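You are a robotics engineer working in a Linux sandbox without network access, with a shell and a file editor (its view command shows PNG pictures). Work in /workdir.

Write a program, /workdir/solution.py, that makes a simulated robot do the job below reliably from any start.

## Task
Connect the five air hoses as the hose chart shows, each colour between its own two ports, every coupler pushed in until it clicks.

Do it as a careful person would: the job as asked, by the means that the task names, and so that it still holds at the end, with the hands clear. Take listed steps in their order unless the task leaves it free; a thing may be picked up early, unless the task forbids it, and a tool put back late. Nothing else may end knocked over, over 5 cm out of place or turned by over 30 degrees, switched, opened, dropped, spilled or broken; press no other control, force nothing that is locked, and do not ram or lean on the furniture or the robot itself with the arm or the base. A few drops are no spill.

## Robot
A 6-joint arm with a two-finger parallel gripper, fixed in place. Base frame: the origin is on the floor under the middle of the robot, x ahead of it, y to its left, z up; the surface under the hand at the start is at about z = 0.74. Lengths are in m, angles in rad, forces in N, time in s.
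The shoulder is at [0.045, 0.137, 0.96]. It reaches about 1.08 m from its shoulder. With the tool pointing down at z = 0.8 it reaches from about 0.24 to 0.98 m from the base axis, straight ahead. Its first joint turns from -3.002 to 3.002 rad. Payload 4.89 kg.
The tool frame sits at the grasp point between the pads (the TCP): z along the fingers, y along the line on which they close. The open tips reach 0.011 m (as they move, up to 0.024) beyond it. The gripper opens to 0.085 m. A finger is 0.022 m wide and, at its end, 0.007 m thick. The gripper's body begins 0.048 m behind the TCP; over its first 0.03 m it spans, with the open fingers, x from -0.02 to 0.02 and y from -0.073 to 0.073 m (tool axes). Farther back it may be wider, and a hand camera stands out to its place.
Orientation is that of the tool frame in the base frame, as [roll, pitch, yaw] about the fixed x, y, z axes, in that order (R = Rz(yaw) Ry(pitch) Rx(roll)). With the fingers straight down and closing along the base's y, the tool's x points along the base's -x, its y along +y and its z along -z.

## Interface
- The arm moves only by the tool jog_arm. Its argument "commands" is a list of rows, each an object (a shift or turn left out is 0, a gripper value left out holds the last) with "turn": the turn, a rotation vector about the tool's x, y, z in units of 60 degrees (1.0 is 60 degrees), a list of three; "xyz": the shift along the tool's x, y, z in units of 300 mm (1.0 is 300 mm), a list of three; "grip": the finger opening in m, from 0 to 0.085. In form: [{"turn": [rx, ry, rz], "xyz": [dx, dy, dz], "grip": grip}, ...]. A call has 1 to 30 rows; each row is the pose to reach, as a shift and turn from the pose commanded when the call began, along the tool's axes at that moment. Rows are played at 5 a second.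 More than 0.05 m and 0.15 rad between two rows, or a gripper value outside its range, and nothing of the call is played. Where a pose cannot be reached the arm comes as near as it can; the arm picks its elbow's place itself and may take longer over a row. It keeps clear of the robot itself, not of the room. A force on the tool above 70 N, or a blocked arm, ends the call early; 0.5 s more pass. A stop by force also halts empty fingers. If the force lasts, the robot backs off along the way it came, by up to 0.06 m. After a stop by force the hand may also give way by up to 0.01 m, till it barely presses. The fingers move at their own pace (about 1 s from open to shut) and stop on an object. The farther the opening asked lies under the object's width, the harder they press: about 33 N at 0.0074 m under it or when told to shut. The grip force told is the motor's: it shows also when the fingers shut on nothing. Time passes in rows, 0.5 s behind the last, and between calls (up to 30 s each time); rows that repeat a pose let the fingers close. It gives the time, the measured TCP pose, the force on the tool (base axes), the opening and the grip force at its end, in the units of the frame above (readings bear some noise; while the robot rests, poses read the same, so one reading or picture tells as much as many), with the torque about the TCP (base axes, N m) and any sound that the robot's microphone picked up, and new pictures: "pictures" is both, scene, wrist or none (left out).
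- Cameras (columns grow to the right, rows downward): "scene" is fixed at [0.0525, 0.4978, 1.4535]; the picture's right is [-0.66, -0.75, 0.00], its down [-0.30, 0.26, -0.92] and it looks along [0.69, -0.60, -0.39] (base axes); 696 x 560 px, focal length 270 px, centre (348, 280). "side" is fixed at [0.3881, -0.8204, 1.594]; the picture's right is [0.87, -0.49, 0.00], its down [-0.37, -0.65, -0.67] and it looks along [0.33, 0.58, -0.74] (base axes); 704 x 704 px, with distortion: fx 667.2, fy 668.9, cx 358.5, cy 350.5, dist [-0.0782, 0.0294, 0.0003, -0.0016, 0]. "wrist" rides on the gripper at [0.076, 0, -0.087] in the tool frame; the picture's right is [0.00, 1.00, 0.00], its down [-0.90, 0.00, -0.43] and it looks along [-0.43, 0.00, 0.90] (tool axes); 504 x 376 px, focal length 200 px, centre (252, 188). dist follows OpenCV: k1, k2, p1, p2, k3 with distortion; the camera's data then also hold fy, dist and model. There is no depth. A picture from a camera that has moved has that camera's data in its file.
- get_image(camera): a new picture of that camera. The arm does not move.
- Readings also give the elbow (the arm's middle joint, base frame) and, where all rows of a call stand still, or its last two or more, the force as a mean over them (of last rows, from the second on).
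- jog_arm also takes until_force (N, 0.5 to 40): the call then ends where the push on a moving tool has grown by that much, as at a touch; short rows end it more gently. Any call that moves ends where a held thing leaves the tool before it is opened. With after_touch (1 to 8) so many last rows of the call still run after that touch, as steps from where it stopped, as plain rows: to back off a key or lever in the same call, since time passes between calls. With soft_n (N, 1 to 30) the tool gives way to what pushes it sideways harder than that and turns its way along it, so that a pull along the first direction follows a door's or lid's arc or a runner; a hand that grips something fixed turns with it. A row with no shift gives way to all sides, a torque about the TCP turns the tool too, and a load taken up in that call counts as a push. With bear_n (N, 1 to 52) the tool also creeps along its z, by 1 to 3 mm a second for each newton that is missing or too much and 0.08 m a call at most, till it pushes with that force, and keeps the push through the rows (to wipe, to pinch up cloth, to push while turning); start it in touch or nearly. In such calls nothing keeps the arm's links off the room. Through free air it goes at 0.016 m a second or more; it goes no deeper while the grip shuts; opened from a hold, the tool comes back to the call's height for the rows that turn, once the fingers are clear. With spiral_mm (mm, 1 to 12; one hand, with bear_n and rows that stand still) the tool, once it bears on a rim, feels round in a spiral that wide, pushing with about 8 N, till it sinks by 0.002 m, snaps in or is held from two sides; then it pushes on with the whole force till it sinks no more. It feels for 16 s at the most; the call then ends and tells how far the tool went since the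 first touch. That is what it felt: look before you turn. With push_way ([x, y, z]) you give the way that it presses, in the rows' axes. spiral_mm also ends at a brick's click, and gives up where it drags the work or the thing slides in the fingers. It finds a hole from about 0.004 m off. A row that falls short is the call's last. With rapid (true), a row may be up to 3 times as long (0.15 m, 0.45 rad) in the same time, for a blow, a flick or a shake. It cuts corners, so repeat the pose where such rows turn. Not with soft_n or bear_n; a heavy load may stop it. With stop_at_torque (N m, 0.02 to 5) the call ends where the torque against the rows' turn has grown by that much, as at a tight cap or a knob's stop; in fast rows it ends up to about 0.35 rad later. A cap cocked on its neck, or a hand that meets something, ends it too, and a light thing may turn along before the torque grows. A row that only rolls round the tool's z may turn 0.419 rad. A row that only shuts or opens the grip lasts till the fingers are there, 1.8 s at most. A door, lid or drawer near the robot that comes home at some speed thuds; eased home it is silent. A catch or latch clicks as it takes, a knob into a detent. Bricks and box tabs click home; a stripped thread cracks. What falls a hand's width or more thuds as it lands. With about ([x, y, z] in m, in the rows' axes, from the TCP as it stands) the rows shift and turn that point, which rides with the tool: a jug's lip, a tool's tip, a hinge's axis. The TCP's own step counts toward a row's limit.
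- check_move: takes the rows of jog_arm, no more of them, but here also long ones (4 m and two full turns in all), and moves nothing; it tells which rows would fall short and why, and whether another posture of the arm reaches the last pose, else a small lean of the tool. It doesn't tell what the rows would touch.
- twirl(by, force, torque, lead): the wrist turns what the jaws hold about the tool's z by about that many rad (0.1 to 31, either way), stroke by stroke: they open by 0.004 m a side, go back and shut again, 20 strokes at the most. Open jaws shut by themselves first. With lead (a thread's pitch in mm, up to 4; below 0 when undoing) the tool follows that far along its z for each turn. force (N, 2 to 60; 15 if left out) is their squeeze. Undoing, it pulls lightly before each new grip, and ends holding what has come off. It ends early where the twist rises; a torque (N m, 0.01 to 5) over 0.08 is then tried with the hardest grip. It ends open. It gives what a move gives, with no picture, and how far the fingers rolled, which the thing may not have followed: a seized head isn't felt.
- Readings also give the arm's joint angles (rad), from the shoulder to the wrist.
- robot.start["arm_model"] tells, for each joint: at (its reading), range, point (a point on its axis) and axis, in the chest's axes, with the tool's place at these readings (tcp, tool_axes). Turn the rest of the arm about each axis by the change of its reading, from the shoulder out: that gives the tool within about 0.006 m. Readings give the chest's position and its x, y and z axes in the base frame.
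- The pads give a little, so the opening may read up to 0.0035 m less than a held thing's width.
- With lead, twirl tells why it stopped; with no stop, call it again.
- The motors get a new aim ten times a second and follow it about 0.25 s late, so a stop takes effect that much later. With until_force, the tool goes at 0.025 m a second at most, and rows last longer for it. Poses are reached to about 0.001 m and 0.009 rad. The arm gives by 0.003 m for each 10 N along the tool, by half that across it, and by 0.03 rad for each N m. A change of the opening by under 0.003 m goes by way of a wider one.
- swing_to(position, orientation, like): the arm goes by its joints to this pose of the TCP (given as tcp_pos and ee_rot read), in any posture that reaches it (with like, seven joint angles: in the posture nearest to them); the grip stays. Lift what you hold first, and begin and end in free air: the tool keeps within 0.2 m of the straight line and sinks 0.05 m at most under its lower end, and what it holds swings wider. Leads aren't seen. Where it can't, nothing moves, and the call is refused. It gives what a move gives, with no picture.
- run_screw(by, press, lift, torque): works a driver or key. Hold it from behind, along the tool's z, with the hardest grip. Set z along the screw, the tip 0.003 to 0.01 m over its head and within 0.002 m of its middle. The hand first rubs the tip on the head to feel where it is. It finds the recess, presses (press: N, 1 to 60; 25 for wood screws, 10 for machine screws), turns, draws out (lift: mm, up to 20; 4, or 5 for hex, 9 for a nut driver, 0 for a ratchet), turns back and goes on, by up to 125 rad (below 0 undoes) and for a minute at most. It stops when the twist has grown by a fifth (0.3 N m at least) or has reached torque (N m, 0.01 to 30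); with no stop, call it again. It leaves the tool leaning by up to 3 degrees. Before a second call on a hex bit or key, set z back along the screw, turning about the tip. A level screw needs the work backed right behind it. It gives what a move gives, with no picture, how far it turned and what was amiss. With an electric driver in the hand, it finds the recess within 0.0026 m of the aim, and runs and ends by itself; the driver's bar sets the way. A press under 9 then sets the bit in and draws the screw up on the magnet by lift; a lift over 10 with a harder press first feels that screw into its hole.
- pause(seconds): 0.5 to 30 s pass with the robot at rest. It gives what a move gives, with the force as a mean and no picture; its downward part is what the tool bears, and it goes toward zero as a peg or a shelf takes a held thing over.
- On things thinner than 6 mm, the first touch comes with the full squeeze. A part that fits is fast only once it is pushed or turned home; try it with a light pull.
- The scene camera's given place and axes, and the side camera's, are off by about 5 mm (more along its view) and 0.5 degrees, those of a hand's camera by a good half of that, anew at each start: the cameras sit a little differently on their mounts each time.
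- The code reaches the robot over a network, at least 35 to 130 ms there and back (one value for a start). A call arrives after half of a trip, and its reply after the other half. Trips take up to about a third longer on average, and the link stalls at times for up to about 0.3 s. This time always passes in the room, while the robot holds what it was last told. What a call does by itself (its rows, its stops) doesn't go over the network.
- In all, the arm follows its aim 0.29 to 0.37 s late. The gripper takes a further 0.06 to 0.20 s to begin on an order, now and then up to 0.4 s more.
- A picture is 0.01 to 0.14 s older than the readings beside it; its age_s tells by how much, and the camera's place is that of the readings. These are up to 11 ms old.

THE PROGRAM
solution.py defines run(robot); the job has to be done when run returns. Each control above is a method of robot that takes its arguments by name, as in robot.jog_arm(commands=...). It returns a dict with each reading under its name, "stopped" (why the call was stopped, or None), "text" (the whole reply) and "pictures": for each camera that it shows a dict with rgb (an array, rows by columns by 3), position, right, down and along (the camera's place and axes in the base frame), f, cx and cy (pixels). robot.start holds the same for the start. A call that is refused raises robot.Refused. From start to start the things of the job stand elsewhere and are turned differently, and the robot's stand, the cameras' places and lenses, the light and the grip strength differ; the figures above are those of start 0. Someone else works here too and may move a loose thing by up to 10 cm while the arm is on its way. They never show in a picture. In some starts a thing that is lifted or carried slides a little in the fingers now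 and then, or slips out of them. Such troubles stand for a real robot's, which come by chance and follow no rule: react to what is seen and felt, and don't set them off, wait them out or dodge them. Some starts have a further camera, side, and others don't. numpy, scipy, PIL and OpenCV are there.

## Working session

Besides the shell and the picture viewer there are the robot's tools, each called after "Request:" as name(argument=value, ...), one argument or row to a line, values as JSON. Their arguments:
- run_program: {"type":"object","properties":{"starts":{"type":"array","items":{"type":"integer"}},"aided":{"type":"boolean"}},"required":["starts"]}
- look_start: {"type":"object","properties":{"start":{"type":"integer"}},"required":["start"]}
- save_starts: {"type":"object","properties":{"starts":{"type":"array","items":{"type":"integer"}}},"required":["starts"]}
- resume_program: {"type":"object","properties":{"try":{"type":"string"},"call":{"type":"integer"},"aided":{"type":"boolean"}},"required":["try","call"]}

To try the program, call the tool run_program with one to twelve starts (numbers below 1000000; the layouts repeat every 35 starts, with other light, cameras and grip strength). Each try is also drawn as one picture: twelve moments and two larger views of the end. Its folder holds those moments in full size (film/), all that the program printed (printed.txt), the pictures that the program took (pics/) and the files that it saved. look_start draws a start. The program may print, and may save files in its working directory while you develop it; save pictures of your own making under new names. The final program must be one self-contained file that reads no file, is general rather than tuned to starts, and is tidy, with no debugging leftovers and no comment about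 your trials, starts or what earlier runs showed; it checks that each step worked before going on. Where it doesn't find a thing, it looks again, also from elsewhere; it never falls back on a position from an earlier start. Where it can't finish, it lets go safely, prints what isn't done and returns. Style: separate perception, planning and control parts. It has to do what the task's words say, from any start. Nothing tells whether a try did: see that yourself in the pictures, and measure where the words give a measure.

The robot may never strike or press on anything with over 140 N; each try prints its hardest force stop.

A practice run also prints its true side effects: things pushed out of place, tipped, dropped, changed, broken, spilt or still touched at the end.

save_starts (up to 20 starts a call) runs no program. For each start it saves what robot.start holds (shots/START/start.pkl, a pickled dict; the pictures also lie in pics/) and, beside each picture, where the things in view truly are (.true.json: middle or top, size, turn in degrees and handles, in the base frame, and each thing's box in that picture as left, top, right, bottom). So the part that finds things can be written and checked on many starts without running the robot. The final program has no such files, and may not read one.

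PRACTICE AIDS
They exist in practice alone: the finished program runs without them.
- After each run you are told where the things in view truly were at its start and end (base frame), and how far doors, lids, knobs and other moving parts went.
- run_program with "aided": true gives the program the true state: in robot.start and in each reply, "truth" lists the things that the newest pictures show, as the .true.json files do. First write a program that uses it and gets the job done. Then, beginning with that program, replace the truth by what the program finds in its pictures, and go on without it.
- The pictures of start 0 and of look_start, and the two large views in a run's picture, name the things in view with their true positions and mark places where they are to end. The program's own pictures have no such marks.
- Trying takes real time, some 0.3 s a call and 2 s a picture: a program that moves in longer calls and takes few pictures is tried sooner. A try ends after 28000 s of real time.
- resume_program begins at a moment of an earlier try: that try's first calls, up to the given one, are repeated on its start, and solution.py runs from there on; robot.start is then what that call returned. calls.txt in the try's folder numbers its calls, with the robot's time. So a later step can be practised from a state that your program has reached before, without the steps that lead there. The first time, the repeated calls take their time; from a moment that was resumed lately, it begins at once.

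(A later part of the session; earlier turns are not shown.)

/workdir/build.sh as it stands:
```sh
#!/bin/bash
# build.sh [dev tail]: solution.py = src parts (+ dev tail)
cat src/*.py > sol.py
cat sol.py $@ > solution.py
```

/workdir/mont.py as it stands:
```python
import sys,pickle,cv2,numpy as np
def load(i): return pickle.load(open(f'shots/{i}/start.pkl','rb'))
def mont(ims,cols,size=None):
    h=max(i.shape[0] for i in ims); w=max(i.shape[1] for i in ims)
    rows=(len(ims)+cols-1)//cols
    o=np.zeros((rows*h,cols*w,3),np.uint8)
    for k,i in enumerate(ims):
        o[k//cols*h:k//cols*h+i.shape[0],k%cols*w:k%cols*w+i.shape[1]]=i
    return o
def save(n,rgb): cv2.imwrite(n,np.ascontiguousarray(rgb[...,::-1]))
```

```bash
cd /workdir; cat src/80_job.py; cat dev_log.py dev_run.py dev_e5.py dev_x2.py
```

```text
class Setback(Exception):
    """A step did not work; the job goes on from a new look."""


class Job:
    TRIES, TOWS = 9, 5

    def __init__(self, robot):
        self.arm, self.refused = Arm(robot), robot.Refused
        self.scene = self.planner = self.held = None
        self.hints, self.tries, self.tows, self.surveys = {}, Counter(), Counter(), 0

    # ---- Looking ---------------------------------------------------------------------

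    def look_from(self, eye, target, heading=0.0):
        """A view from high up, taken before the scene is known."""
        arm = self.arm
        inward = unit((arm.kinematics.shoulder - eye) * [1, 1, 0])
        for pull in sorted(np.arange(-0.2, 0.5, 0.01), key=abs):
            pose = aim_camera(arm.camera_in_tool, eye + pull * inward, target, heading)
            if arm.kinematics.reaches(pose):
                arm.move(pose)
                break
        return arm.look()

    def set_up(self):
        """Finds the rig, calibrates the camera on its ports and reads the chart."""
        for x, y in ((0.6, -0.2), (0.55, 0.0), (0.5, -0.35), (0.7, -0.1), (0.4, -0.1), (0.6, 0.25)):
            view = self.look_from(np.array([x, y, 1.22]), np.array([x + 0.06, y, NOMINAL_TABLE]))
            self.arm.mount.white = table_colour(view)
            rough = find_rig(view)
            rig = rough and calibrate([self.look_from(rough.to_base(eye), rough.to_base(target), heading)
                                       for eye, target, heading in CALIBRATION_VIEWS], rough, self.arm.mount)
            if rig:
                break
        else:
            raise Setback("the row of valves and cylinders was not found")
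        for eye, target in CHART_VIEWS:
            view = self.look_from(rig.to_base(eye), rig.to_base(target))
            chart = find_chart(view, rig.table)
            wiring = chart and read_chart(view, chart)
            if wiring:
                self.scene = Scene(rig, chart, wiring)
                self.planner = Planner(self.arm.kinematics, self.arm.camera_in_tool, self.scene)
                return
        raise Setback("the hose chart could not be read")

    def look(self):
        view = self.arm.look()
        view.mask(self.scene.rig, self.scene.chart)
        return view

    def look_round(self, poses):
        return [self.look() for pose in poses if self.go(pose)]

    def survey(self):
        """Looks over the whole table and notes where the loose hoses lie."""
        scene = self.scene
        self.surveys += 1
        views = self.look_round(self.planner.survey_views(0.03 * (self.surveys % 3 - 1)))
        if len(views) > 1:
            covered = lying_hoses(views, scene.rig)
            scene.clouds.update({colour: covered[colour] for colour in COLOURS if not scene.ends_in(colour)})
        return views

    def check_chart(self):
        """Makes sure where the chart stands before the hand works near it."""
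        scene = self.scene
        for eye, target in CHART_VIEWS:
            if self.go(self.planner.view_pose(scene.rig.to_base(eye), scene.rig.to_base(target))):
                chart = find_chart(self.arm.look(), scene.rig.table)
                if chart:
                    scene.chart = chart
                    return

    def note_cloud(self, views, colour, middle, reach):
        """Renews that part of a hose's cloud which lies within reach of the middle."""
        scene = self.scene
        old, new = scene.clouds[colour], hose_cloud(views, colour, scene.rig, scene.chart, middle, reach)
        scene.clouds[colour] = np.r_[new, old[np.linalg.norm(old - middle, axis=1) >= reach]]
        return new

    def free_couplers(self, views, colour, cloud):
        seated = [self.scene.seated_coupler(colour, port) for port in self.scene.ends_in(colour)]
        return [coupler for coupler in find_couplers(views, colour, cloud)
                if all(apart(coupler, other) > 0.012 for other in seated)]

    def inspect(self, expected):
        """Looks closely at where a coupler is expected; gives the views and the coupler."""
        colour, place = expected.colour, behind_tip(expected, GRIP_AT)
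        views = self.look_round(self.planner.views_round(place, 0.2, 4, 0.2 * self.tries[colour]))
        clouds = {other: self.note_cloud(views, other, place, 0.12) for other in filter(self.scene.ends_out, COLOURS)}
        found = [coupler if coupler.axis @ expected.axis > 0 else fit_coupler(views, flipped(coupler))
                 for coupler in self.free_couplers(views, colour, clouds[colour])]
        found = list(filter(is_sure, found + [fit_coupler(views, expected)]))
        if not found:
            raise Setback("the coupler is not where it was expected")
        best = max(found, key=lambda coupler: coupler.score - 2 * apart(coupler, expected))
        return views, settle(best, self.scene.rig.table)

    # ---- Moving ----------------------------------------------------------------------

    def go(self, goal, opening=TRAVEL_OPENING):
        """Takes the empty hand to a pose; False if there is none, no way, or the arm was stopped."""
        route = goal and self.planner.route(self.arm.pose, goal, opening)
        return bool(route) and self.arm.move(*route, grip=opening)

    def carry(self, *goals, step=0.022):
        done = self.arm.move(*goals, step=step)
        if self.arm.opening < 0.009:
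            self.held = None
            raise Setback("the coupler slipped out of the fingers")
        if not done:
            raise Setback("the arm was stopped while it carried a coupler")

    def carry_round(self, goal, allowed=None):
        route = self.planner.route(self.arm.pose, goal, HOLD_OPENING, self.held, allowed)
        if route is None:
            raise Setback("there is no way on with the coupler")
        self.carry(*route)

    def leave_port(self, held, port):
        """Opens the fingers a little and draws them out to the front of the row."""
        arm, self.held = self.arm, None
        arm.set_grip(RELEASE_OPENING)
        clear = moved(arm.pose, -0.035 * across(UP, arm.pose.R[:, 2]) + 0.008 * UP)
        arm.move(clear, self.planner.before_port(held, port), step=0.015)

    def recover(self):
        """Sets down what the hand holds and frees the fingers."""
        arm, rig = self.arm, self.scene.rig
        if self.held and in_base(arm.pose, self.held).tip[2] > rig.table + 0.05:
            u, v, _ = rig.to_rig(in_base(arm.pose, self.held).tip)
            low = upright_pose(self.held, rig.to_base((u, min(v, -FRONT), 0.015)), -across(UP, arm.pose.R[:, 2]))
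            arm.move(*self.planner.route(arm.pose, low, HOLD_OPENING, self.held) or [], step=0.022)
        self.held = None
        if arm.opening < 0.02 or arm.pose.p[2] < rig.table + 0.06:
            arm.set_grip(max(arm.opening, RELEASE_OPENING))
            ways = [moved(arm.pose, 0.045 * way) for way in (-arm.pose.R[:, 2], across(arm.pose.R[:, 1]))]
            gaps = self.planner.room(ways, RELEASE_OPENING, self.scene.hoses()).solid
            arm.move(ways[np.minimum(gaps, 0.004).argmax()], step=0.015)

    # ---- Towing ----------------------------------------------------------------------

    def tow(self, colour, tow):
        """Pinches a lying hose and draws it along the planned path."""
        arm = self.arm
        self.tows[colour] += 1
        if tow is None or not self.go(moved(tow.pose, 0.05 * UP), TOW_OPENING):
            raise Setback("the hose cannot be pinched")
        offset = hose_offset(self.look(), colour, tow.point + HOSE_RADIUS * UP, across(UP, tow.pose.R[:, 0]))
        if offset is None:
            raise Setback("the hose is not where it was")
        arm.reach(moved(tow.pose, offset + 0.011 * UP))
        arm.shift(-0.0112 * UP, step=0.002, until_force=5)
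        if arm.pose.p[2] > tow.pose.p[2] + 0.0065:
            raise Setback("a finger came down on something")
        arm.set_grip(0.0)
        if arm.opening < 0.001:
            raise Setback("the fingers did not shut on the hose")
        if not arm.move(*tow.path, step=0.02, until_force=12):
            arm.shift(min(tow.path[-1].p[2] - arm.pose.p[2], 0) * UP, step=0.01, until_force=5)
        arm.set_grip(TRAVEL_OPENING)
        arm.shift(0.05 * UP, step=0.02)

    # ---- One end of a hose -----------------------------------------------------------

    def pick(self, views, coupler):
        """Grips the coupler and lifts it a little."""
        arm = self.arm
        grasp = next((grasp for grasp in self.planner.grasps(coupler)[:4]
                      if self.go(moved(grasp.pose, 0.04 * grasp.way_in), grasp.opening)), None)
        if grasp is None:
            raise Setback("there is no way to the coupler")
        view = self.look()
        seen = settle(fit_coupler(views + [view], coupler), self.scene.rig.table)
        if not is_sure(seen._replace(score=match(view, seen) + 0.05)) or apart(seen, coupler) > 0.004:
            raise Setback("the coupler is not where it was")
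        pose = moved(grasp.pose, behind_tip(seen, GRIP_AT) - behind_tip(coupler, GRIP_AT))
        arm.reach(moved(pose, 0.016 * grasp.way_in))
        arm.shift(-0.016 * grasp.way_in, step=0.004, until_force=6)
        if (arm.pose.p - pose.p) @ grasp.way_in > 0.003:
            raise Setback("a finger came down on something")
        if not self.shut_on_coupler():
            raise Setback("the fingers did not shut on the coupler")
        held = in_tool(arm.pose, seen)
        self.held = held._replace(tip=held.tip * [1, 0, 1], axis=unit(held.axis * [1, 0, 1]))
        self.carry(moved(arm.pose, 0.03 * grasp.way_in))

    def shut_on_coupler(self):
        self.arm.set_grip(0.0)
        return 0.012 < self.arm.opening < 0.0178

    def lay_down(self, lay):
        """Lifts the hose till it hangs, and lets its other end down on the spot."""
        rising, falling = self.planner.laying(self.held, lay, self.arm.pose)
        if not rising:
            raise Setback("the hose cannot be lifted clear")
        self.carry_round(rising[0])
        self.carry(*rising[1:])
        self.arm.rest(1.0)
        self.carry(*falling)

    def check_hold(self, limit):
        """Notes if the camera shows that the coupler has slid in the fingers by more than the limit."""
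        seen = fit_held(self.look(), self.held)
        slid = np.linalg.norm(seen.tip - self.held.tip) > limit or seen.axis @ self.held.axis < np.cos(40 * limit)
        if slid and is_sure(seen):
            self.held = seen._replace(tip=seen.tip * [1, 0, 1], axis=unit(seen.axis * [1, 0, 1]))

    def plug(self, port):
        """Brings the coupler in from the front, pushes it in till it clicks and tries it with a light pull."""
        arm, above = self.arm, self.planner.above_port
        for limit in (0.005, 0.005, 0.001, 0.001):
            self.carry(above(self.held, port, 0.014), step=0.012)
            self.check_hold(limit)
            arm.reach(above(self.held, port, 0.0015))
            clicks = arm.clicks
            arm.feel_in()
            if arm.clicks == clicks and in_base(arm.pose, self.held).tip[2] < self.scene.rig.ports[port, 2] - 0.004:
                arm.ease()
                arm.set_grip(0.017)
                arm.set_grip(0.0)
                arm.shift(-0.015 * UP, step=0.003, until_force=22)
            if arm.clicks > clicks and arm.is_held_down():
                self.scene.seated.add(port)
                return self.leave_port(self.held, port)
            arm.ease()
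            arm.shift(0.014 * UP, step=0.003)
        self.carry(above(self.held, port, 0.025), self.planner.before_port(self.held, port))
        raise Setback("the coupler did not click in")

    def plug_first_end(self, lay):
        colour, scene = self.held.colour, self.scene
        self.lay_down(lay)
        scene.clouds[colour] = scene.half_arch(lay.port, lay.spot)
        self.plug(lay.port)
        onward = across(UP, lay.spot - scene.nut(lay.port))
        self.hints[colour] = Coupler(colour, lay.spot, unit(onward - 0.5 * UP), 1.0)

    def grip_in_port(self, colour, port, lift):
        """Grips a coupler that stands in its port; False if there is none."""
        held = usual_hold(colour)
        if not self.go(self.planner.before_port(held, port), RELEASE_OPENING):
            raise Setback("there is no way to the port")
        pose = self.planner.above_port(held, port, lift - SEATED_DEPTH)
        self.arm.move(moved(pose, -0.035 * across(UP, pose.R[:, 2]) + 0.008 * UP), pose, step=0.006, until_force=6)
        self.held = held if self.shut_on_coupler() else None
        if self.arm.opening < 0.009:
            self.scene.seated.discard(port)
        if self.held is None:
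            self.leave_port(held, port)
        return self.held is not None

    # ---- The hoses -------------------------------------------------------------------

    def begin_hose(self, colour, views, line):
        """Plugs in the handier end of a loose hose, or first draws an end out into the open."""
        scene, options = self.scene, []
        for way in (line, line[::-1]):
            guess = end_coupler(colour, way, scene.rig.table)
            fit = fit_coupler(views, guess)
            coupler = settle(fit, scene.rig.table) if is_sure(fit) and apart(fit, guess) < 0.01 else guess
            far_in = scene.is_behind_row(coupler.tip) and not scene.is_parked(coupler.tip)
            options += [(grasp.cost + 5 * far_in, self.planner.lay(coupler).cost, coupler)
                        for grasp in self.planner.grasps(coupler)[:1]]
        grasp_cost, _, coupler = min(options, key=lambda option: option[0] + option[1], default=(np.inf, 0, None))
        stuck = grasp_cost > 1.0 or self.tries[colour] > 2 * self.tows[colour] + 1
        if stuck and self.tows[colour] < self.TOWS and not scene.is_behind_row(line):
            return self.tow(colour, self.planner.spread(colour, line))
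        self.tries[colour] += 1
        if coupler is None:
            raise Setback("no coupler can be gripped")
        views, coupler = self.inspect(coupler)
        lay = self.planner.lay(coupler)
        self.pick(views, coupler)
        return self.plug_first_end(lay)

    def finish_hose(self, colour):
        """Plugs in the second end; if that lies out of reach, the hose is laid anew."""
        scene = self.scene
        self.tries[colour] += 1
        (first,), (second,) = scene.ends_in(colour), scene.ends_out(colour)
        expected = self.hints.pop(colour, None) or self.find_second_end(colour)
        if expected:
            self.pick(*self.inspect(expected))
            self.carry_round(self.planner.before_port(self.held, second), self.planner.on_leash(self.held, self.arm.pose))
            self.plug(second)
        elif self.grip_in_port(colour, first, 0.0):
            scene.seated.discard(first)
            self.carry(moved(self.arm.pose, 0.03 * UP), step=0.003)
            self.carry(self.planner.before_port(self.held, first))
            self.plug_first_end(min((self.planner.lay_at(colour, first, out) for out in LAY_LINES), key=by_cost))

    def find_second_end(self, colour):
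        """The free coupler of a begun hose, if it can be gripped in front of the row."""
        if self.tries[colour] % 5 == 0:
            return None
        views, anchor = self.survey(), self.scene.nut(self.scene.ends_in(colour)[0])
        cloud = self.note_cloud(views, colour, anchor, HOSE_LENGTH[colour] + 0.08)
        for coupler in self.free_couplers(views, colour, cloud):
            coupler = coupler if coupler.axis @ (coupler.tip - anchor) > 0 else flipped(coupler)
            if not self.scene.is_behind_row(coupler.tip) and self.planner.grasps(settle(coupler, self.scene.rig.table)):
                return coupler
        return None

    def step(self, colours):
        """Does the next thing for the unfinished hoses.

        Standing hoses bar the way to the back of the row, so all that lie there are fetched first.
        """
        scene, planner = self.scene, self.planner
        for colour in filter(scene.ends_in, colours):
            return self.finish_hose(colour)
        views = self.survey()
        lines = {colour: centre_line(scene.clouds[colour]) for colour in colours}
        for colour in colours:
            if lines[colour] is None or (scene.is_caught(lines[colour]) and self.tows[colour] >= self.TOWS):
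                self.tries[colour] += 3
                raise Setback("a hose cannot be got at")
        behind = sorted((colour for colour in colours if scene.is_behind_row(lines[colour])), key=scene.wiring.get)
        for colour in filter(lambda colour: scene.is_caught(lines[colour]), behind):
            return self.tow(colour, planner.free_from_chart(colour, lines[colour]))
        for colour, parking in zip(behind, cycle(PARKING)):
            if not scene.is_parked(lines[colour][[0, -1]]) and self.tows[colour] < self.TOWS:
                self.check_chart()
                return self.tow(colour, planner.fetch(colour, lines[colour], parking))
        colour = (sorted(set(colours) - set(behind), key=HOSE_LENGTH.get) + behind[::-1])[0]
        return self.begin_hose(colour, views, lines[colour])

    def check_seats(self):
        """Looks at every plugged coupler, and presses home by hand those that do not look seated."""
        scene, views = self.scene, self.look_round(self.planner.port_views())
        for colour in COLOURS:
            for port in scene.ends_in(colour):
                lift, score = seat_match(views, scene.seated_coupler(colour, port))
                if (lift > 0.003 or score < 0.3) and self.grip_in_port(colour, port, 0.008):
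                    self.arm.shift(-0.015 * UP, step=0.003, until_force=22)
                    if self.arm.is_held_down():
                        self.leave_port(self.held, port)
                    else:
                        scene.seated.discard(port)
                        self.plug(port)

    def attempt(self, action, *arguments):
        try:
            action(*arguments)
        except (Setback, self.refused):
            self.recover()

    def unfinished(self):
        return [colour for colour in COLOURS if self.scene.ends_out(colour) and self.tries[colour] < self.TRIES]

    def run(self):
        self.set_up()
        scene = self.scene
        for _ in range(3):
            while self.unfinished():
                self.attempt(self.step, self.unfinished())
            self.attempt(self.check_seats)
            if not self.unfinished():
                break
        self.go(self.planner.view_pose(scene.rig.to_base((0.3, -0.3, 0.45)), scene.rig.to_base((0.3, 0, 0.05))))
        for colour in COLOURS:
            for port in scene.ends_out(colour):
                print(f"Not done: the {colour} hose is not connected to {PORT_NAMES[port]}.")


def run(robot):
    try:
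        Job(robot).run()
    except Setback as setback:
        print(f"Not done: no hose is connected, as {setback}.")


import pickle as _pk
class Spy:
    def __init__(s, robot):
        s.robot=robot; s.start=robot.start; s.Refused=robot.Refused; s.log=[]; s.last={k:v for k,v in robot.start.items() if k!='pictures'}; s.tag=''; s.n=0
    def __getattr__(s, name):
        def call(**kw):
            r=getattr(s.robot,name)(**kw); s.n+=1
            if 'tcp_pos' in r: s.last={k:v for k,v in r.items() if k!='pictures'}
            if r.get('pictures'):
                e=dict(s.last); e.update(pictures=r['pictures'],truth=r.get('truth'),tag=s.tag,call=s.n); s.log.append(e)
            return r
        return call
    def save(s):
        for e in s.log:
            for p in e['pictures'].values():
                if 'rgb' in p and p['rgb'].ndim==3: p['png']=cv2.imencode('.png',p['rgb'])[1]; p.pop('rgb')
        _pk.dump({'start':{k:v for k,v in s.start.items() if k!='pictures'},'log':s.log},open('log.pkl','wb'))

np.set_printoptions(suppress=True)
import time as _t, traceback as _tb, sys as _sys
def _f(x):
    if isinstance(x,Coupler): return f'C({x.colour} {_f(_R(x.tip)*1e3,)} {np.round(_D(x.axis),2)} {x.score:.2f})'
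    if isinstance(x,Grasp): return f'G({x.cost:.2f} w{x.opening} z{np.round(_D(x.pose.R[:,2]),2)} yz{x.pose.R[2,1]:.2f})'
    if isinstance(x,Lay): return f'L({x.cost:.2f} p{x.port} {_f(_R(x.spot)*1e3)})'
    if isinstance(x,Tow): return f'T({x.cost:.2f} {_f(_R(x.point)*1e3)} z{x.pose.R[2,2]:.2f} to {_f(x.path[-1])})'
    if isinstance(x,Pose): return f'P({_f(_R(x.p)*1e3)})'
    if isinstance(x,View): return 'V'
    if isinstance(x,np.ndarray): return str(np.round(x,1 if np.abs(x).max(initial=0)>3 else 4)+0) if x.size<7 else f'arr{x.shape}'
    if isinstance(x,(list,tuple)): return '['+' '.join(map(_f,x[:4]))+(f' ..{len(x)}' if len(x)>4 else '')+']'
    if isinstance(x,float): return f'{x:.4f}'
    return str(x)[:90]
_J={}; _MAXSB=6; _MAXT=2000
def _R(p): return _J['job'].scene.rig.to_rig(p) if _J['job'].scene and np.linalg.norm(p)>0.2 else p
def _D(p): return p@_J['job'].scene.rig.axes if _J['job'].scene else p
def _log(*a): print(_J['spy'].n,f"{_J['spy'].last.get('t',0):.0f}",*a,file=_J['F'],flush=True)
def _trace(owner,name,args=True,result=True,before=None,after=None):
    g=owner[name] if isinstance(owner,dict) else getattr(owner,name)
    def w(*a,**k):
        b=a if isinstance(owner,dict) else a[1:]
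        if before: before(name,*b)
        t=_t.process_time()
        try: r=g(*a,**k)
        finally:
            if after: after(name,*b)
        dt=_t.process_time()-t
        if args or result: _log(name,_f(b) if args else '','->',_f(r) if result else '',f'{dt:.0f}s' if dt>2 else '')
        return r
    if isinstance(owner,dict): owner[name]=w
    else: setattr(owner,name,w)
def _tc(T,col):
    H=[t for t in T if t['name']==col+' hose']; out=[]
    for t in T:
        if t['name']==col+' coupler' and H:
            c=np.array(t['centre']); e=min(H[0]['corners'],key=lambda e:np.linalg.norm(c-e)); a=unit(c-e); out.append(Coupler(col,c+a*0.0195,a,1))
    return out
def _tag(name,*a): _J['spy'].tag=name
def _side(name,*a):
    s=_J['spy']; s.tag=name
    if 'side' in s.start['pictures']: s.get_image(camera='side')
def _state(name,*a):
    A=_J['job'].arm; _log('   ',name,_f(a),_f(A.pose),'F',np.round(_D(A.force),1),'open',A.opening,'clicks',A.clicks,(A.stopped or '')[:60])
_run=run
def run(robot):
    spy=_J['spy']=Spy(robot); _J['F']=open('log.txt','w'); t0=_t.time()
    init=Job.__init__
    def new(self,r): _J['job']=self; init(self,r)
    Job.__init__=new
    G=globals()
    for n in ('survey','check_chart','pick','check_seats'): _trace(Job,n,False,False,_tag)
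    _trace(Job,'inspect',before=_tag); _trace(Job,'free_couplers',False); _trace(Job,'check_hold',False,False,before=_tag)
    _trace(Job,'tow',False,False,before=lambda n,*a:(_tag(n),_log('TOW',_f(a))),after=_side)
    _trace(Job,'lay_down',False,False,before=lambda n,*a:_log('LAY',_f(a)),after=_side)
    _trace(Job,'plug',False,False,before=lambda n,*a:_log('PLUG',_J['job'].held.colour,a[0],_f(_J['job'].held)),after=_side)
    _trace(Job,'grip_in_port'); _trace(Arm,'is_held_down',False)
    for n in ('fit_held','match','hose_offset'): _trace(G,n,False)
    _trace(G,'seat_match'); _trace(G,'centre_line',False,False)
    cl=G['centre_line']
    def centre(p):
        L=cl(p); _log('line',None if L is None else (len(L)*5,*(_R(L[[0,-1]])[:,:2]*1e3).round().astype(int).tolist())); return L
    G['centre_line']=centre
    for n in ('shift','set_grip','feel_in'): _trace(Arm,n,False,False,after=_state)
    _trace(Job,'carry',False,False,after=lambda n,*a:(_state(n),len(a)>2 and _side(n)))
    gr=Planner.grasps
    def grasps(self,c):
        r=gr(self,c); _log('grasps',_f(c),_f(r[:1])); return r
    Planner.grasps=grasps
    ro=Planner.route
    def route(self,*a,**k):
        r=ro(self,*a,**k)
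        if r is None or len(a)>3: _log('route',_f(a[:2]),_f(r))
        return r
    Planner.route=route
    fo=Arm.follow
    def follow(self,*a,**k):
        r=fo(self,*a,**k)
        if 'bear_n' in k or (self.stopped and k.get('until_force',12)==12): _log('FOLLOW','SPIRAL' if 'bear_n' in k else k,' | '.join(l for l in spy.last['text'].split('\n') if not l.startswith(('t:','tcp','ee_','joint','elbow','chest','wrist_t','grasp')))[:330])
        return r
    Arm.follow=follow
    rec=Job.recover; _J['sb']=0
    def recover(self):
        _log('SETBACK',_sys.exc_info()[1]); _side('setback'); rec(self); _J['sb']+=1
        if _J['sb']>=_MAXSB or spy.last['t']>_MAXT: raise KeyboardInterrupt
    Job.recover=recover
    if 'patch' in G: G['patch']()
    try: _run(spy)
    except KeyboardInterrupt: print('ABORT')
    except Exception: _log(_tb.format_exc()); print('CRASH')
    finally:
        _side('end'); _log('real',_t.time()-t0); sc=_J['job'].scene
        if sc: _pk.dump((sc.rig.origin,sc.rig.yaw,_J['job'].arm.mount.shift,_J['job'].arm.mount.twist),open('cal.pkl','wb')); _pk.dump((sc.chart.foot,sc.chart.yaw),open('chart.pkl','wb'))
        spy.save()

def patch():
    def exp(job):
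        job.set_up(); sc=job.scene; arm=job.arm; spy=_J['spy']; job.survey(); ch=sc.chart; ch0=None
        lines={c:centre_line(sc.clouds[c]) for c in COLOURS}
        col=[c for c in COLOURS if lines[c] is not None and sc.is_caught(lines[c])][0]; L=lines[col]
        y=(L-ch.foot)@ch.back
        if y[0]>y[-1]: L,y=L[::-1],y[::-1]
        i=np.argmax(y>0); X=L[i]-y[i]*ch.back; out=ch.right*np.sign((X-ch.foot)@ch.right); corner=ch.foot+0.21*out; corner[2]=sc.rig.table
        A=np.array([out,ch.back,UP]); d=(X-corner)@out
        P=lambda x,y,z:corner+np.array([x,y,z])@A
        def note(tag,wrist=False):
            spy.tag=tag; arm.rest(0.5); T=spy.get_image(camera='side')['truth']
            t=[t for t in T if 'chart' in t['name']]
            if wrist or not t: arm.look(); t=t or [t for t in spy.log[-1]['truth'] if 'chart' in t['name']]
            if not t: t=[t for t in spy.get_image(camera='scene')['truth'] if 'chart' in t['name']]
            tip=arm.pose.p+arm.pose.R[:,2]*finger_reach(arm.opening)
            if t:
                c=Chart(np.zeros(3),np.radians(t[0]['yaw'])); o=c.right*np.sign(c.right@out); cn=np.r_[t[0]['centre'][:2],sc.rig.table]-0.0968*c.back+0.21*o
                rel=((tip-cn)@np.array([o,c.back,UP]).T*1e3).round(); cn=((cn-corner)@A.T*1e3).round()[:2]
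            _log('X',tag,'tip',t and rel,'corner',t and cn,t and (t[0]['yaw'],t[0]['tilt']),'F',(arm.force@A.T).round(1),'op',arm.opening)
        _log('X',col,'d',round(d,4))
        _EXP(job,arm,ch,out,d,P,note,L,i,col)
        arm.set_grip(0.02); arm.shift(0.05*UP); job.check_chart(); note('end',True)
    Job.run=exp
def fork_pose(corner,out,back,psi,w,pitch):
    A=np.array([out,back,UP]); hand=np.cross(out,back)[2]
    n=np.cos(psi)*out+np.sin(psi)*back; t=np.sin(psi)*out-np.cos(psi)*back
    rho=np.arcsin(0.011/(w+0.008)); n=n*np.cos(rho)+UP*np.sin(rho)
    y=n*np.sign(np.cross(t,n)@-UP); R=np.array([t,y,np.cross(t,y)]).T
    R=turn(np.cross(UP,-back)*pitch)@R
    balls=hand_balls(round(w,4)); pts=balls[:,:3]@R.T@A.T; r=balls[:,3]; isA=balls[:,1]*(y@n)>0; tips=r==0
    z=0.0007-pts[tips,2].min(); face=pts[:,1]-(pts[:,2]+z)*np.tan(Chart.LEAN)
    yy=-0.002-face[tips&~isA].max(); x=-pts[tips&isA&((face+yy>0)|(psi==0)),0].min()
    return Pose(corner+np.array([x,yy,z])@A,R)
def fork_steps(corner,out,back,d,kin):
    steps=[]
    for xb in np.r_[np.arange(-d+0.018,0.012,-0.006),0.012,0.008,0.004,0,-0.004]:
        psi=np.arctan2(0.024,xb); w=max(np.hypot(0.024,xb)//0.004*0.004,0.024)
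        steps.append((next(p for p in (fork_pose(corner,out,back,psi,w,q) for q in np.arange(0,0.7,0.05)) if kin.reaches(moved(p,0.01*back))),w))
    return steps
def _EXP(job,arm,ch,out,d,P,note,L,i,col):
    steps=fork_steps(P(0,0,0),out,ch.back,d,arm.kinematics); p,w=steps[0]
    flat=next(q for q in (fork_pose(P(0,0,0),out,ch.back,0,w,q) for q in np.arange(0,0.7,0.05)) if arm.kinematics.reaches(moved(q,0.01*ch.back))); first=moved(flat,-0.055*out)
    job.go(moved(first,0.05*UP),w); arm.move(moved(first,0.015*UP),step=0.01); arm.move(first,step=0.002,until_force=5); note('down',True)
    arm.move(moved(flat,0.005*out),moved(p,0.005*out),step=0.003); note('lined',True)
    for k,(p,w) in enumerate(steps):
        arm.move(p,step=0.002); arm.set_grip(w)
        if k%3==2: note('fork',k==len(steps)//3*3-4)
    note('shut',True)
    p=steps[-1][0]; arm.shift(0.02*out,step=0.003); note('out',True)
    arm.shift(0.02*out-0.02*ch.back,step=0.003); note('forward',True)
```

```bash
cd /workdir; cat xl.sh ct.py dl.py; ./xl.sh 017 200 | head -60; ls runs | tail -20; ls -la v/a.png
```

```text
#!/bin/bash
for d in runs/$1_start*; do grep -E "^[0-9]+ [0-9]+ X|Error" $d/log.txt | sed -E 's/^([0-9]+) [0-9]+ X/\1/; s/ +/ /g; s/\. / /g; s/\.\]/]/g' | cut -c1-${2:-100}; done
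# ct.py RUNNO cam tag[,tag] -> montage of pictures with these tags, one row per start
from dl import *
ims=[]; tags=sys.argv[3].split(',')
for r in sorted(glob.glob(f'runs/{sys.argv[1]}_start*')):
    D=pickle.load(open(r+'/log.pkl','rb'))
    for t in tags:
        E=[e for e in D['log'] if e['tag']==t and sys.argv[2] in e['pictures']]
        im=cv2.imdecode(E[-1]['pictures'][sys.argv[2]]['png'],1) if E else np.zeros((376,504,3),np.uint8)
        if sys.argv[2]=='side' and E:
            p=E[-1]['pictures']['side']; q=(np.array(E[-1]['tcp_pos'])-p['position'])@np.array([p[k] for k in('right','down','along')]).T; c=(p['cx']+p['f']*q[0]/q[2],p['cy']+p['f']*q[1]/q[2])
            im=cv2.resize(cv2.getRectSubPix(im,(168,125),c),(504,376),interpolation=cv2.INTER_CUBIC)
        cv2.putText(im,f"{r.split('start')[1]} {t}",(5,20),0,.6,(255,0,255),2); ims.append(im)
save('v/a.png',mont(ims,len(tags)))
from sol import *
import pickle,time,os,sys
from mont import mont,save
def load(path):
    D=pickle.load(open(path+'/log.pkl','rb')); m=Mount(); V=[]
    for e in D['log']:
        if 'wrist' not in e['pictures']: continue
        p=e['pictures']['wrist']; p['rgb']=cv2.imdecode(p['png'],1)
        v=View(p,Pose(np.array(e['tcp_pos']),Rotation.from_euler('xyz',e['ee_rot']).as_matrix()),e['opening'],m); v.tag=e['tag']; v.truth=e.get('truth'); v.e=e; V.append(v)
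    m.white=table_colour(V[0])
    if os.path.exists(path+'/cal.pkl'): o,y,m.shift,m.twist=pickle.load(open(path+'/cal.pkl','rb')); rig=Rig(o,y)
    else:
        rig=calibrate(V[2:7],find_rig(V[0]),m); pickle.dump((rig.origin,rig.yaw,m.shift,m.twist),open(path+'/cal.pkl','wb'))
    return D,V,rig,m
SURVEY=[f'runs/006_start{s}' for s in (4,10,12,14,24,27,29,30,32,34)]
def truth(V):
    T={}
    for v in V:
        for t in v.truth or []: T[t['name'],tuple(t['centre'])]=t
    return list(T.values())
def paint(v):
    o=np.full(v.rgb.shape,255.)
    for k,c in dict(black=(0,0,0),navy=(120,0,160),blue=(0,120,255),red=(255,0,0),green=(0,200,0),yellow=(255,200,0)).items():
        a=v.maps[k][...,None]; o=o*(1-a)+a*np.array(c)
    return o.astype(np.uint8)
def true_couplers(T,col):
    H=[t for t in T if t['name']==col+' hose']; out=[]
    for t in T:
        if t['name']==col+' coupler' and H:
            c=np.array(t['centre']); e=min(H[0]['corners'],key=lambda e:np.linalg.norm(c-e)); a=unit(c-e)
            out.append(Coupler(col,c+a*0.0195,a,1))
    return out
import glob
def rundir(r): return sorted(glob.glob(f'runs/*{r}'))[-1] if '_' in r else sorted(glob.glob(f'runs/*_start{r}'))[-1]
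def true_chart(T):
    for t in T or []:
        if 'chart' in t['name']: return t
39 black d -0.046
46 down tip [-84 -19 5] corner [0 8] (-104.0, 0) F [ 0.2 -0.1 1.3] op 0.0674
51 lined tip [-24 -11 6] corner [ 3 12] (-103.0, 0) F [-0.5 0.2 0.4] op 0.0674
59 fork tip [-20 -12 7] corner [ 1 14] (-103.0, 0) F [ 0.1 -0.6 1.1] op 0.0569
67 fork tip [-10 -11 8] corner [ 4 13] (-103.0, 0) F [ 1.7 -0.3 1.4] op 0.0413
77 fork tip [ 2 -7 8] corner [ 2 12] (-103.0, 0) F [ 1.5 -0.4 0.8] op 0.029
85 fork tip [ 9 -3 7] corner [ 2 12] (-103.0, 0) F [-0.5 -0.3 -0.6] op 0.0244
93 shut tip [13 0 7] corner [1 9] (-103.0, 0) F [-0.6 -0 -0.2] op 0.0244
98 out tip [13 -0 7] corner [20 9] (-102.0, 0) F [-1.3 -0.4 -0.1] op 0.0244
103 forward tip [13 -7 8] corner [41 -4] (-102.0, 0) F [-0.5 0.5 -0.4] op 0.0244
112 end tip [-171 -173 386] corner [67 2] (-100.0, 0) F [0.2 0.3 0.2] op 0.0284
39 red d -0.0087
46 down tip [-59 -12 10] corner [-0 1] (-93.0, 0) F [0 0.2 0.3] op 0.0317
51 lined tip [ -4 -18 7] corner [ 8 20] (-90.0, 0) F [-0.5 0.1 -0 ] op 0.0317
61 fork tip [ -7 -22 7] corner [10 28] (-89.0, 0) F [-0.6 0.1 0.2] op 0.0279
69 fork tip [ -5 -28 7] corner [12 38] (-88.0, 0) F [-0.7 0.2 -0.1] op 0.0242
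77 shut tip [ -5 -35 8] corner [15 45] (-87.0, 0) F [-0.7 0.6 0.1] op 0.0242
82 out tip [ 12 -33 7] corner [18 41] (-87.0, 0) F [-0.9 0.2 0 ] op 0.0242
87 forward tip [ 24 -44 7] corner [26 31] (-88.0, 0) F [-1.2 0.4 -0 ] op 0.024
96 end tip [-214 -191 386] corner [32 28] (-88.0, 0) F [0 0 0.1] op 0.0281
39 black d -0.0218
46 down tip [-69 -13 5] corner [ 2 -1] (-75.0, 0) F [-0.3 0 -0 ] op 0.0284
51 lined tip [-22 -19 6] corner [15 22] (-78.0, 0) F [-0.6 0 0 ] op 0.0284
59 fork tip [-19 -18 8] corner [15 22] (-78.0, 0) F [-0.3 -0.4 0 ] op 0.0363
69 fork tip [-15 -21 8] corner [20 27] (-79.0, 0) F [-0.4 -0.7 0.2] op 0.0245
77 fork tip [-13 -20 7] corner [22 33] (-80.0, 0) F [-0.2 -0.6 -0 ] op 0.0245
83 shut tip [-16 -22 7] corner [28 32] (-80.0, 0) F [-0.8 -0.5 0.1] op 0.0245
88 out tip [-14 -21 7] corner [45 30] (-81.0, 0) F [-0.8 -0.1 -0.2] op 0.0245
93 forward tip [-15 -25 8] corner [67 15] (-80.0, 0) F [-1 0.1 -0.1] op 0.0245
102 end tip [ -30 -148 384] corner [73 12] (-80.0, 0) F [-0.3 -0.2 0.3] op 0.0286
014_start142
014_start145
014_start147
014_start150
014_start155
014_start159
014_start163
014_start164
014_start170
014_start171
014_start173
015_start145
015_start150
015_start155
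016_start145
016_start150
016_start155
017_start145
017_start150
017_start155
-rw-r--r-- 1 agent agent 2109889 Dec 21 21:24 v/a.png
```

View /workdir/v/a.png

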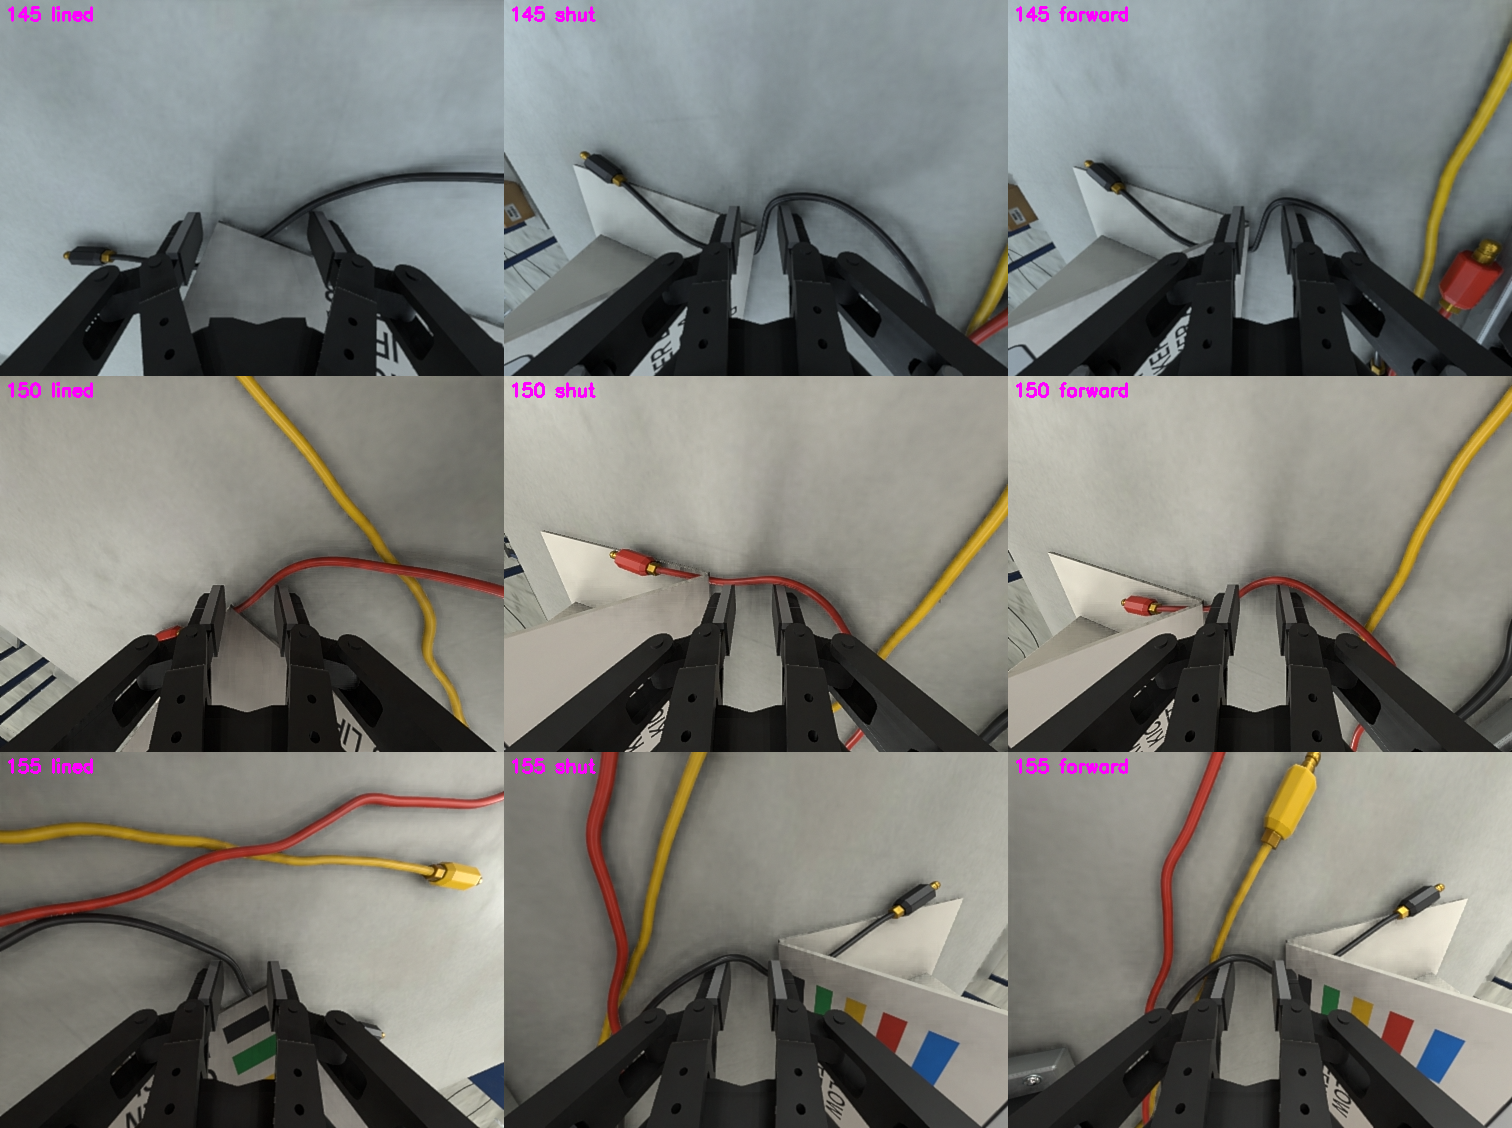

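```bash
cd /workdir
./build.sh; cat mo.py ev.py tr.py cr.py | head -90; python3 ev.py runs/014_start{159,163,145,140} | cut -c1-900
```

```text
# mo.py RUN call[,call..] : true top-down sketch + mosaic of the survey ending at these calls
from dl import *
import glob
ims=[]
for a in sys.argv[1:]:
    r,calls=a.split(':'); r=glob.glob(f'runs/*{r}')[-1] if '_' in r else sorted(glob.glob(f'runs/*_start{r}'))[-1]
    D=pickle.load(open(r+'/log.pkl','rb')); o,y,sh,tw=pickle.load(open(r+'/cal.pkl','rb')); rig=Rig(o,y); chart=Chart(*pickle.load(open(r+'/chart.pkl','rb')))
    m=Mount(); m.shift,m.twist=sh,tw
    def V(e):
        p=dict(e['pictures']['wrist']); p['rgb']=cv2.imdecode(p['png'],1); return View(p,Pose(np.array(e['tcp_pos']),Rotation.from_euler('xyz',e['ee_rot']).as_matrix()),e['opening'],m)
    W=[e for e in D['log'] if 'wrist' in e['pictures']]; m.white=table_colour(V(W[0]))
    for c in calls.split(','):
        E=[e for e in W if e['tag']=='survey' and e['call']<=int(c)][-6:]; vs=[V(e) for e in E]
        u,v=np.meshgrid(np.arange(-0.40,0.8,0.002),np.arange(0.42,-0.28,-0.002)); g=rig.to_base(np.stack([u,v,0*u+0.0025],-1)); S=[]
        for w in vs:
            w.mask(rig,chart); px=w.project(g); S.append(np.where(sample(w.plain,px)[...,None]>0.9,sample(w.rgb.astype(np.float32),px),np.nan))
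        import warnings; warnings.simplefilter('ignore')
        im=np.nan_to_num(np.nanmedian(S,axis=0)/m.white*190).clip(0,255).astype(np.uint8)
        P=lambda p:(int((p[0]+0.4)/0.002),int((0.42-p[1])/0.002))
        cv2.line(im,*[P(rig.to_rig(chart.foot+s*0.21*chart.right)) for s in(-1,1)],(255,0,255),1)
        cv2.putText(im,f"{r.split('start')[1]} {E[-1]['call']}",(5,20),0,.6,(255,0,255),2); ims.append(im)
save('v/a.png',mont(ims,2))
# ev.py RUNDIR... : compact event list
import sys,re
for d in sys.argv[1:]:
    out=[]; sp=0
    for l in open(d+'/log.txt'):
        w=l.split()
        if len(w)<3: continue
        if w[2]=='PLUG': out.append(f"{w[3][:3]}{w[4]}@{w[0]}"); sp=0
        elif w[2]=='TOW': out.append(f"tow{w[3][1:4]}@{w[0]}")
        elif w[2]=='SETBACK': out.append(f"[{w[0]} {' '.join(w[3:])[-30:]}]")
        elif w[2]=='grip_in_port': out.append(f"GRIP{w[4]}{w[-1][0]}@{w[0]}")
        elif w[2]=='FOLLOW':
            if 'SPIRAL' in l:
                if sp or 'snap' not in l: out.append('sp'+'+-'['snap' not in l])
                sp+=1
            else: out.append('STOP@'+w[0])
        elif w[2]=='is_held_down' and 'False' in l: out.append('LOOSE')
        elif w[2]=='real': out.append(f't={w[1]} real={float(w[3]):.0f}')
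        elif 'Error' in l: out.append(l.strip()[:100])
    print(d.split('start')[1],' '.join(out))
# tr.py RUN colour : true coupler middles (rig mm) whenever they change
from dl import *
D=pickle.load(open(sys.argv[1]+'/log.pkl','rb')); o,y,_,_=pickle.load(open(sys.argv[1]+'/cal.pkl','rb')); rig=Rig(o,y)
lo,hi=(int(sys.argv[3]),int(sys.argv[4])) if len(sys.argv)>3 else (0,1e9)
last=None
for e in D['log']:
    T=e.get('truth') or []
    if not lo<=e['call']<=hi: continue
    if sys.argv[2]=='chart': c=[np.r_[rig.to_rig(np.array(t['centre']))*1e3] for t in T if 'chart' in t['name']]; n=1
    else: c=sorted([rig.to_rig(np.array(t['centre']))*1e3 for t in T if t['name']==sys.argv[2]+' coupler'],key=lambda p:p[0]); n=2
    if len(c)==n:
        c=np.array(c)
        if last is None or np.abs(c-last).max()>1.5: print(e['call'],e['tag'],c.round().astype(int).tolist()); last=c
# cr.py cols RUN:cam:call[,call..] ... -> v/a.png   (nearest picture of that camera at or after the call)
from dl import *
ims=[]; C={}
for a in sys.argv[2:]:
    r,cam,calls=a.split(':'); import glob; r=glob.glob(f'runs/*{r}')[-1] if '_' in r else sorted(glob.glob(f'runs/*_start{r}'))[-1]
    if r not in C: C={r:pickle.load(open(r+'/log.pkl','rb'))}
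    for c in calls.split(','):
        e=next((e for e in C[r]['log'] if cam in e['pictures'] and e['call']>=int(c)),None)
        if e is None: continue
        im=cv2.imdecode(e['pictures'][cam]['png'],1)
        if cam=='side': im=np.ascontiguousarray(im[170:546,120:624])
        cv2.putText(im,f"{r.split('start')[1]} {e['call']} {e['tag']}",(5,20),0,.6,(255,0,255),2); ims.append(im)
save('v/a.png',mont(ims,int(sys.argv[1])))
159 towyel@42 towred@76 towbla@109 blu2@166 [193 r is not where it was expected] GRIP2T@215 blu2@223 blu3@259 gre5@319 gre8@356 bla7@418 bla9@455 red1@526 red4@563 yel6@631 yel0@673 t=1209 real=1635
163 towyel@42 towred@76 towbla@109 blu2@166 blu3@208 gre5@268 gre8@305 sp- sp- sp- sp- [379 the coupler did not click in] gre8@423 bla7@490 bla9@527 red1@598 red4@637 yel6@703 yel0@747 t=1296 real=1759
145 towbla@39 towyel@72 towred@105 towbla@138 blu2@196 blu3@235 towbla@280 STOP@281 [282 the hose cannot be pinched] gre5@330 gre8@367 [416 r is not where it was expected] towbla@447 STOP@448 [449 the hose cannot be pinched] yel6@498 sp- sp- sp- [553 ler slipped out of the fingers] [574 a hose cannot be got at] [593 a hose cannot be got at] t=1001 real=1504
140 towyel@42 towred@74 towbla@107 blu2@165 blu3@211 gre5@271 gre8@308 bla7@377 bla9@420 red1@492 red4@529 yel6@591 yel0@628 GRIP3T@662 LOOSE blu3@683 GRIP4T@703 t=1219 real=1749
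```

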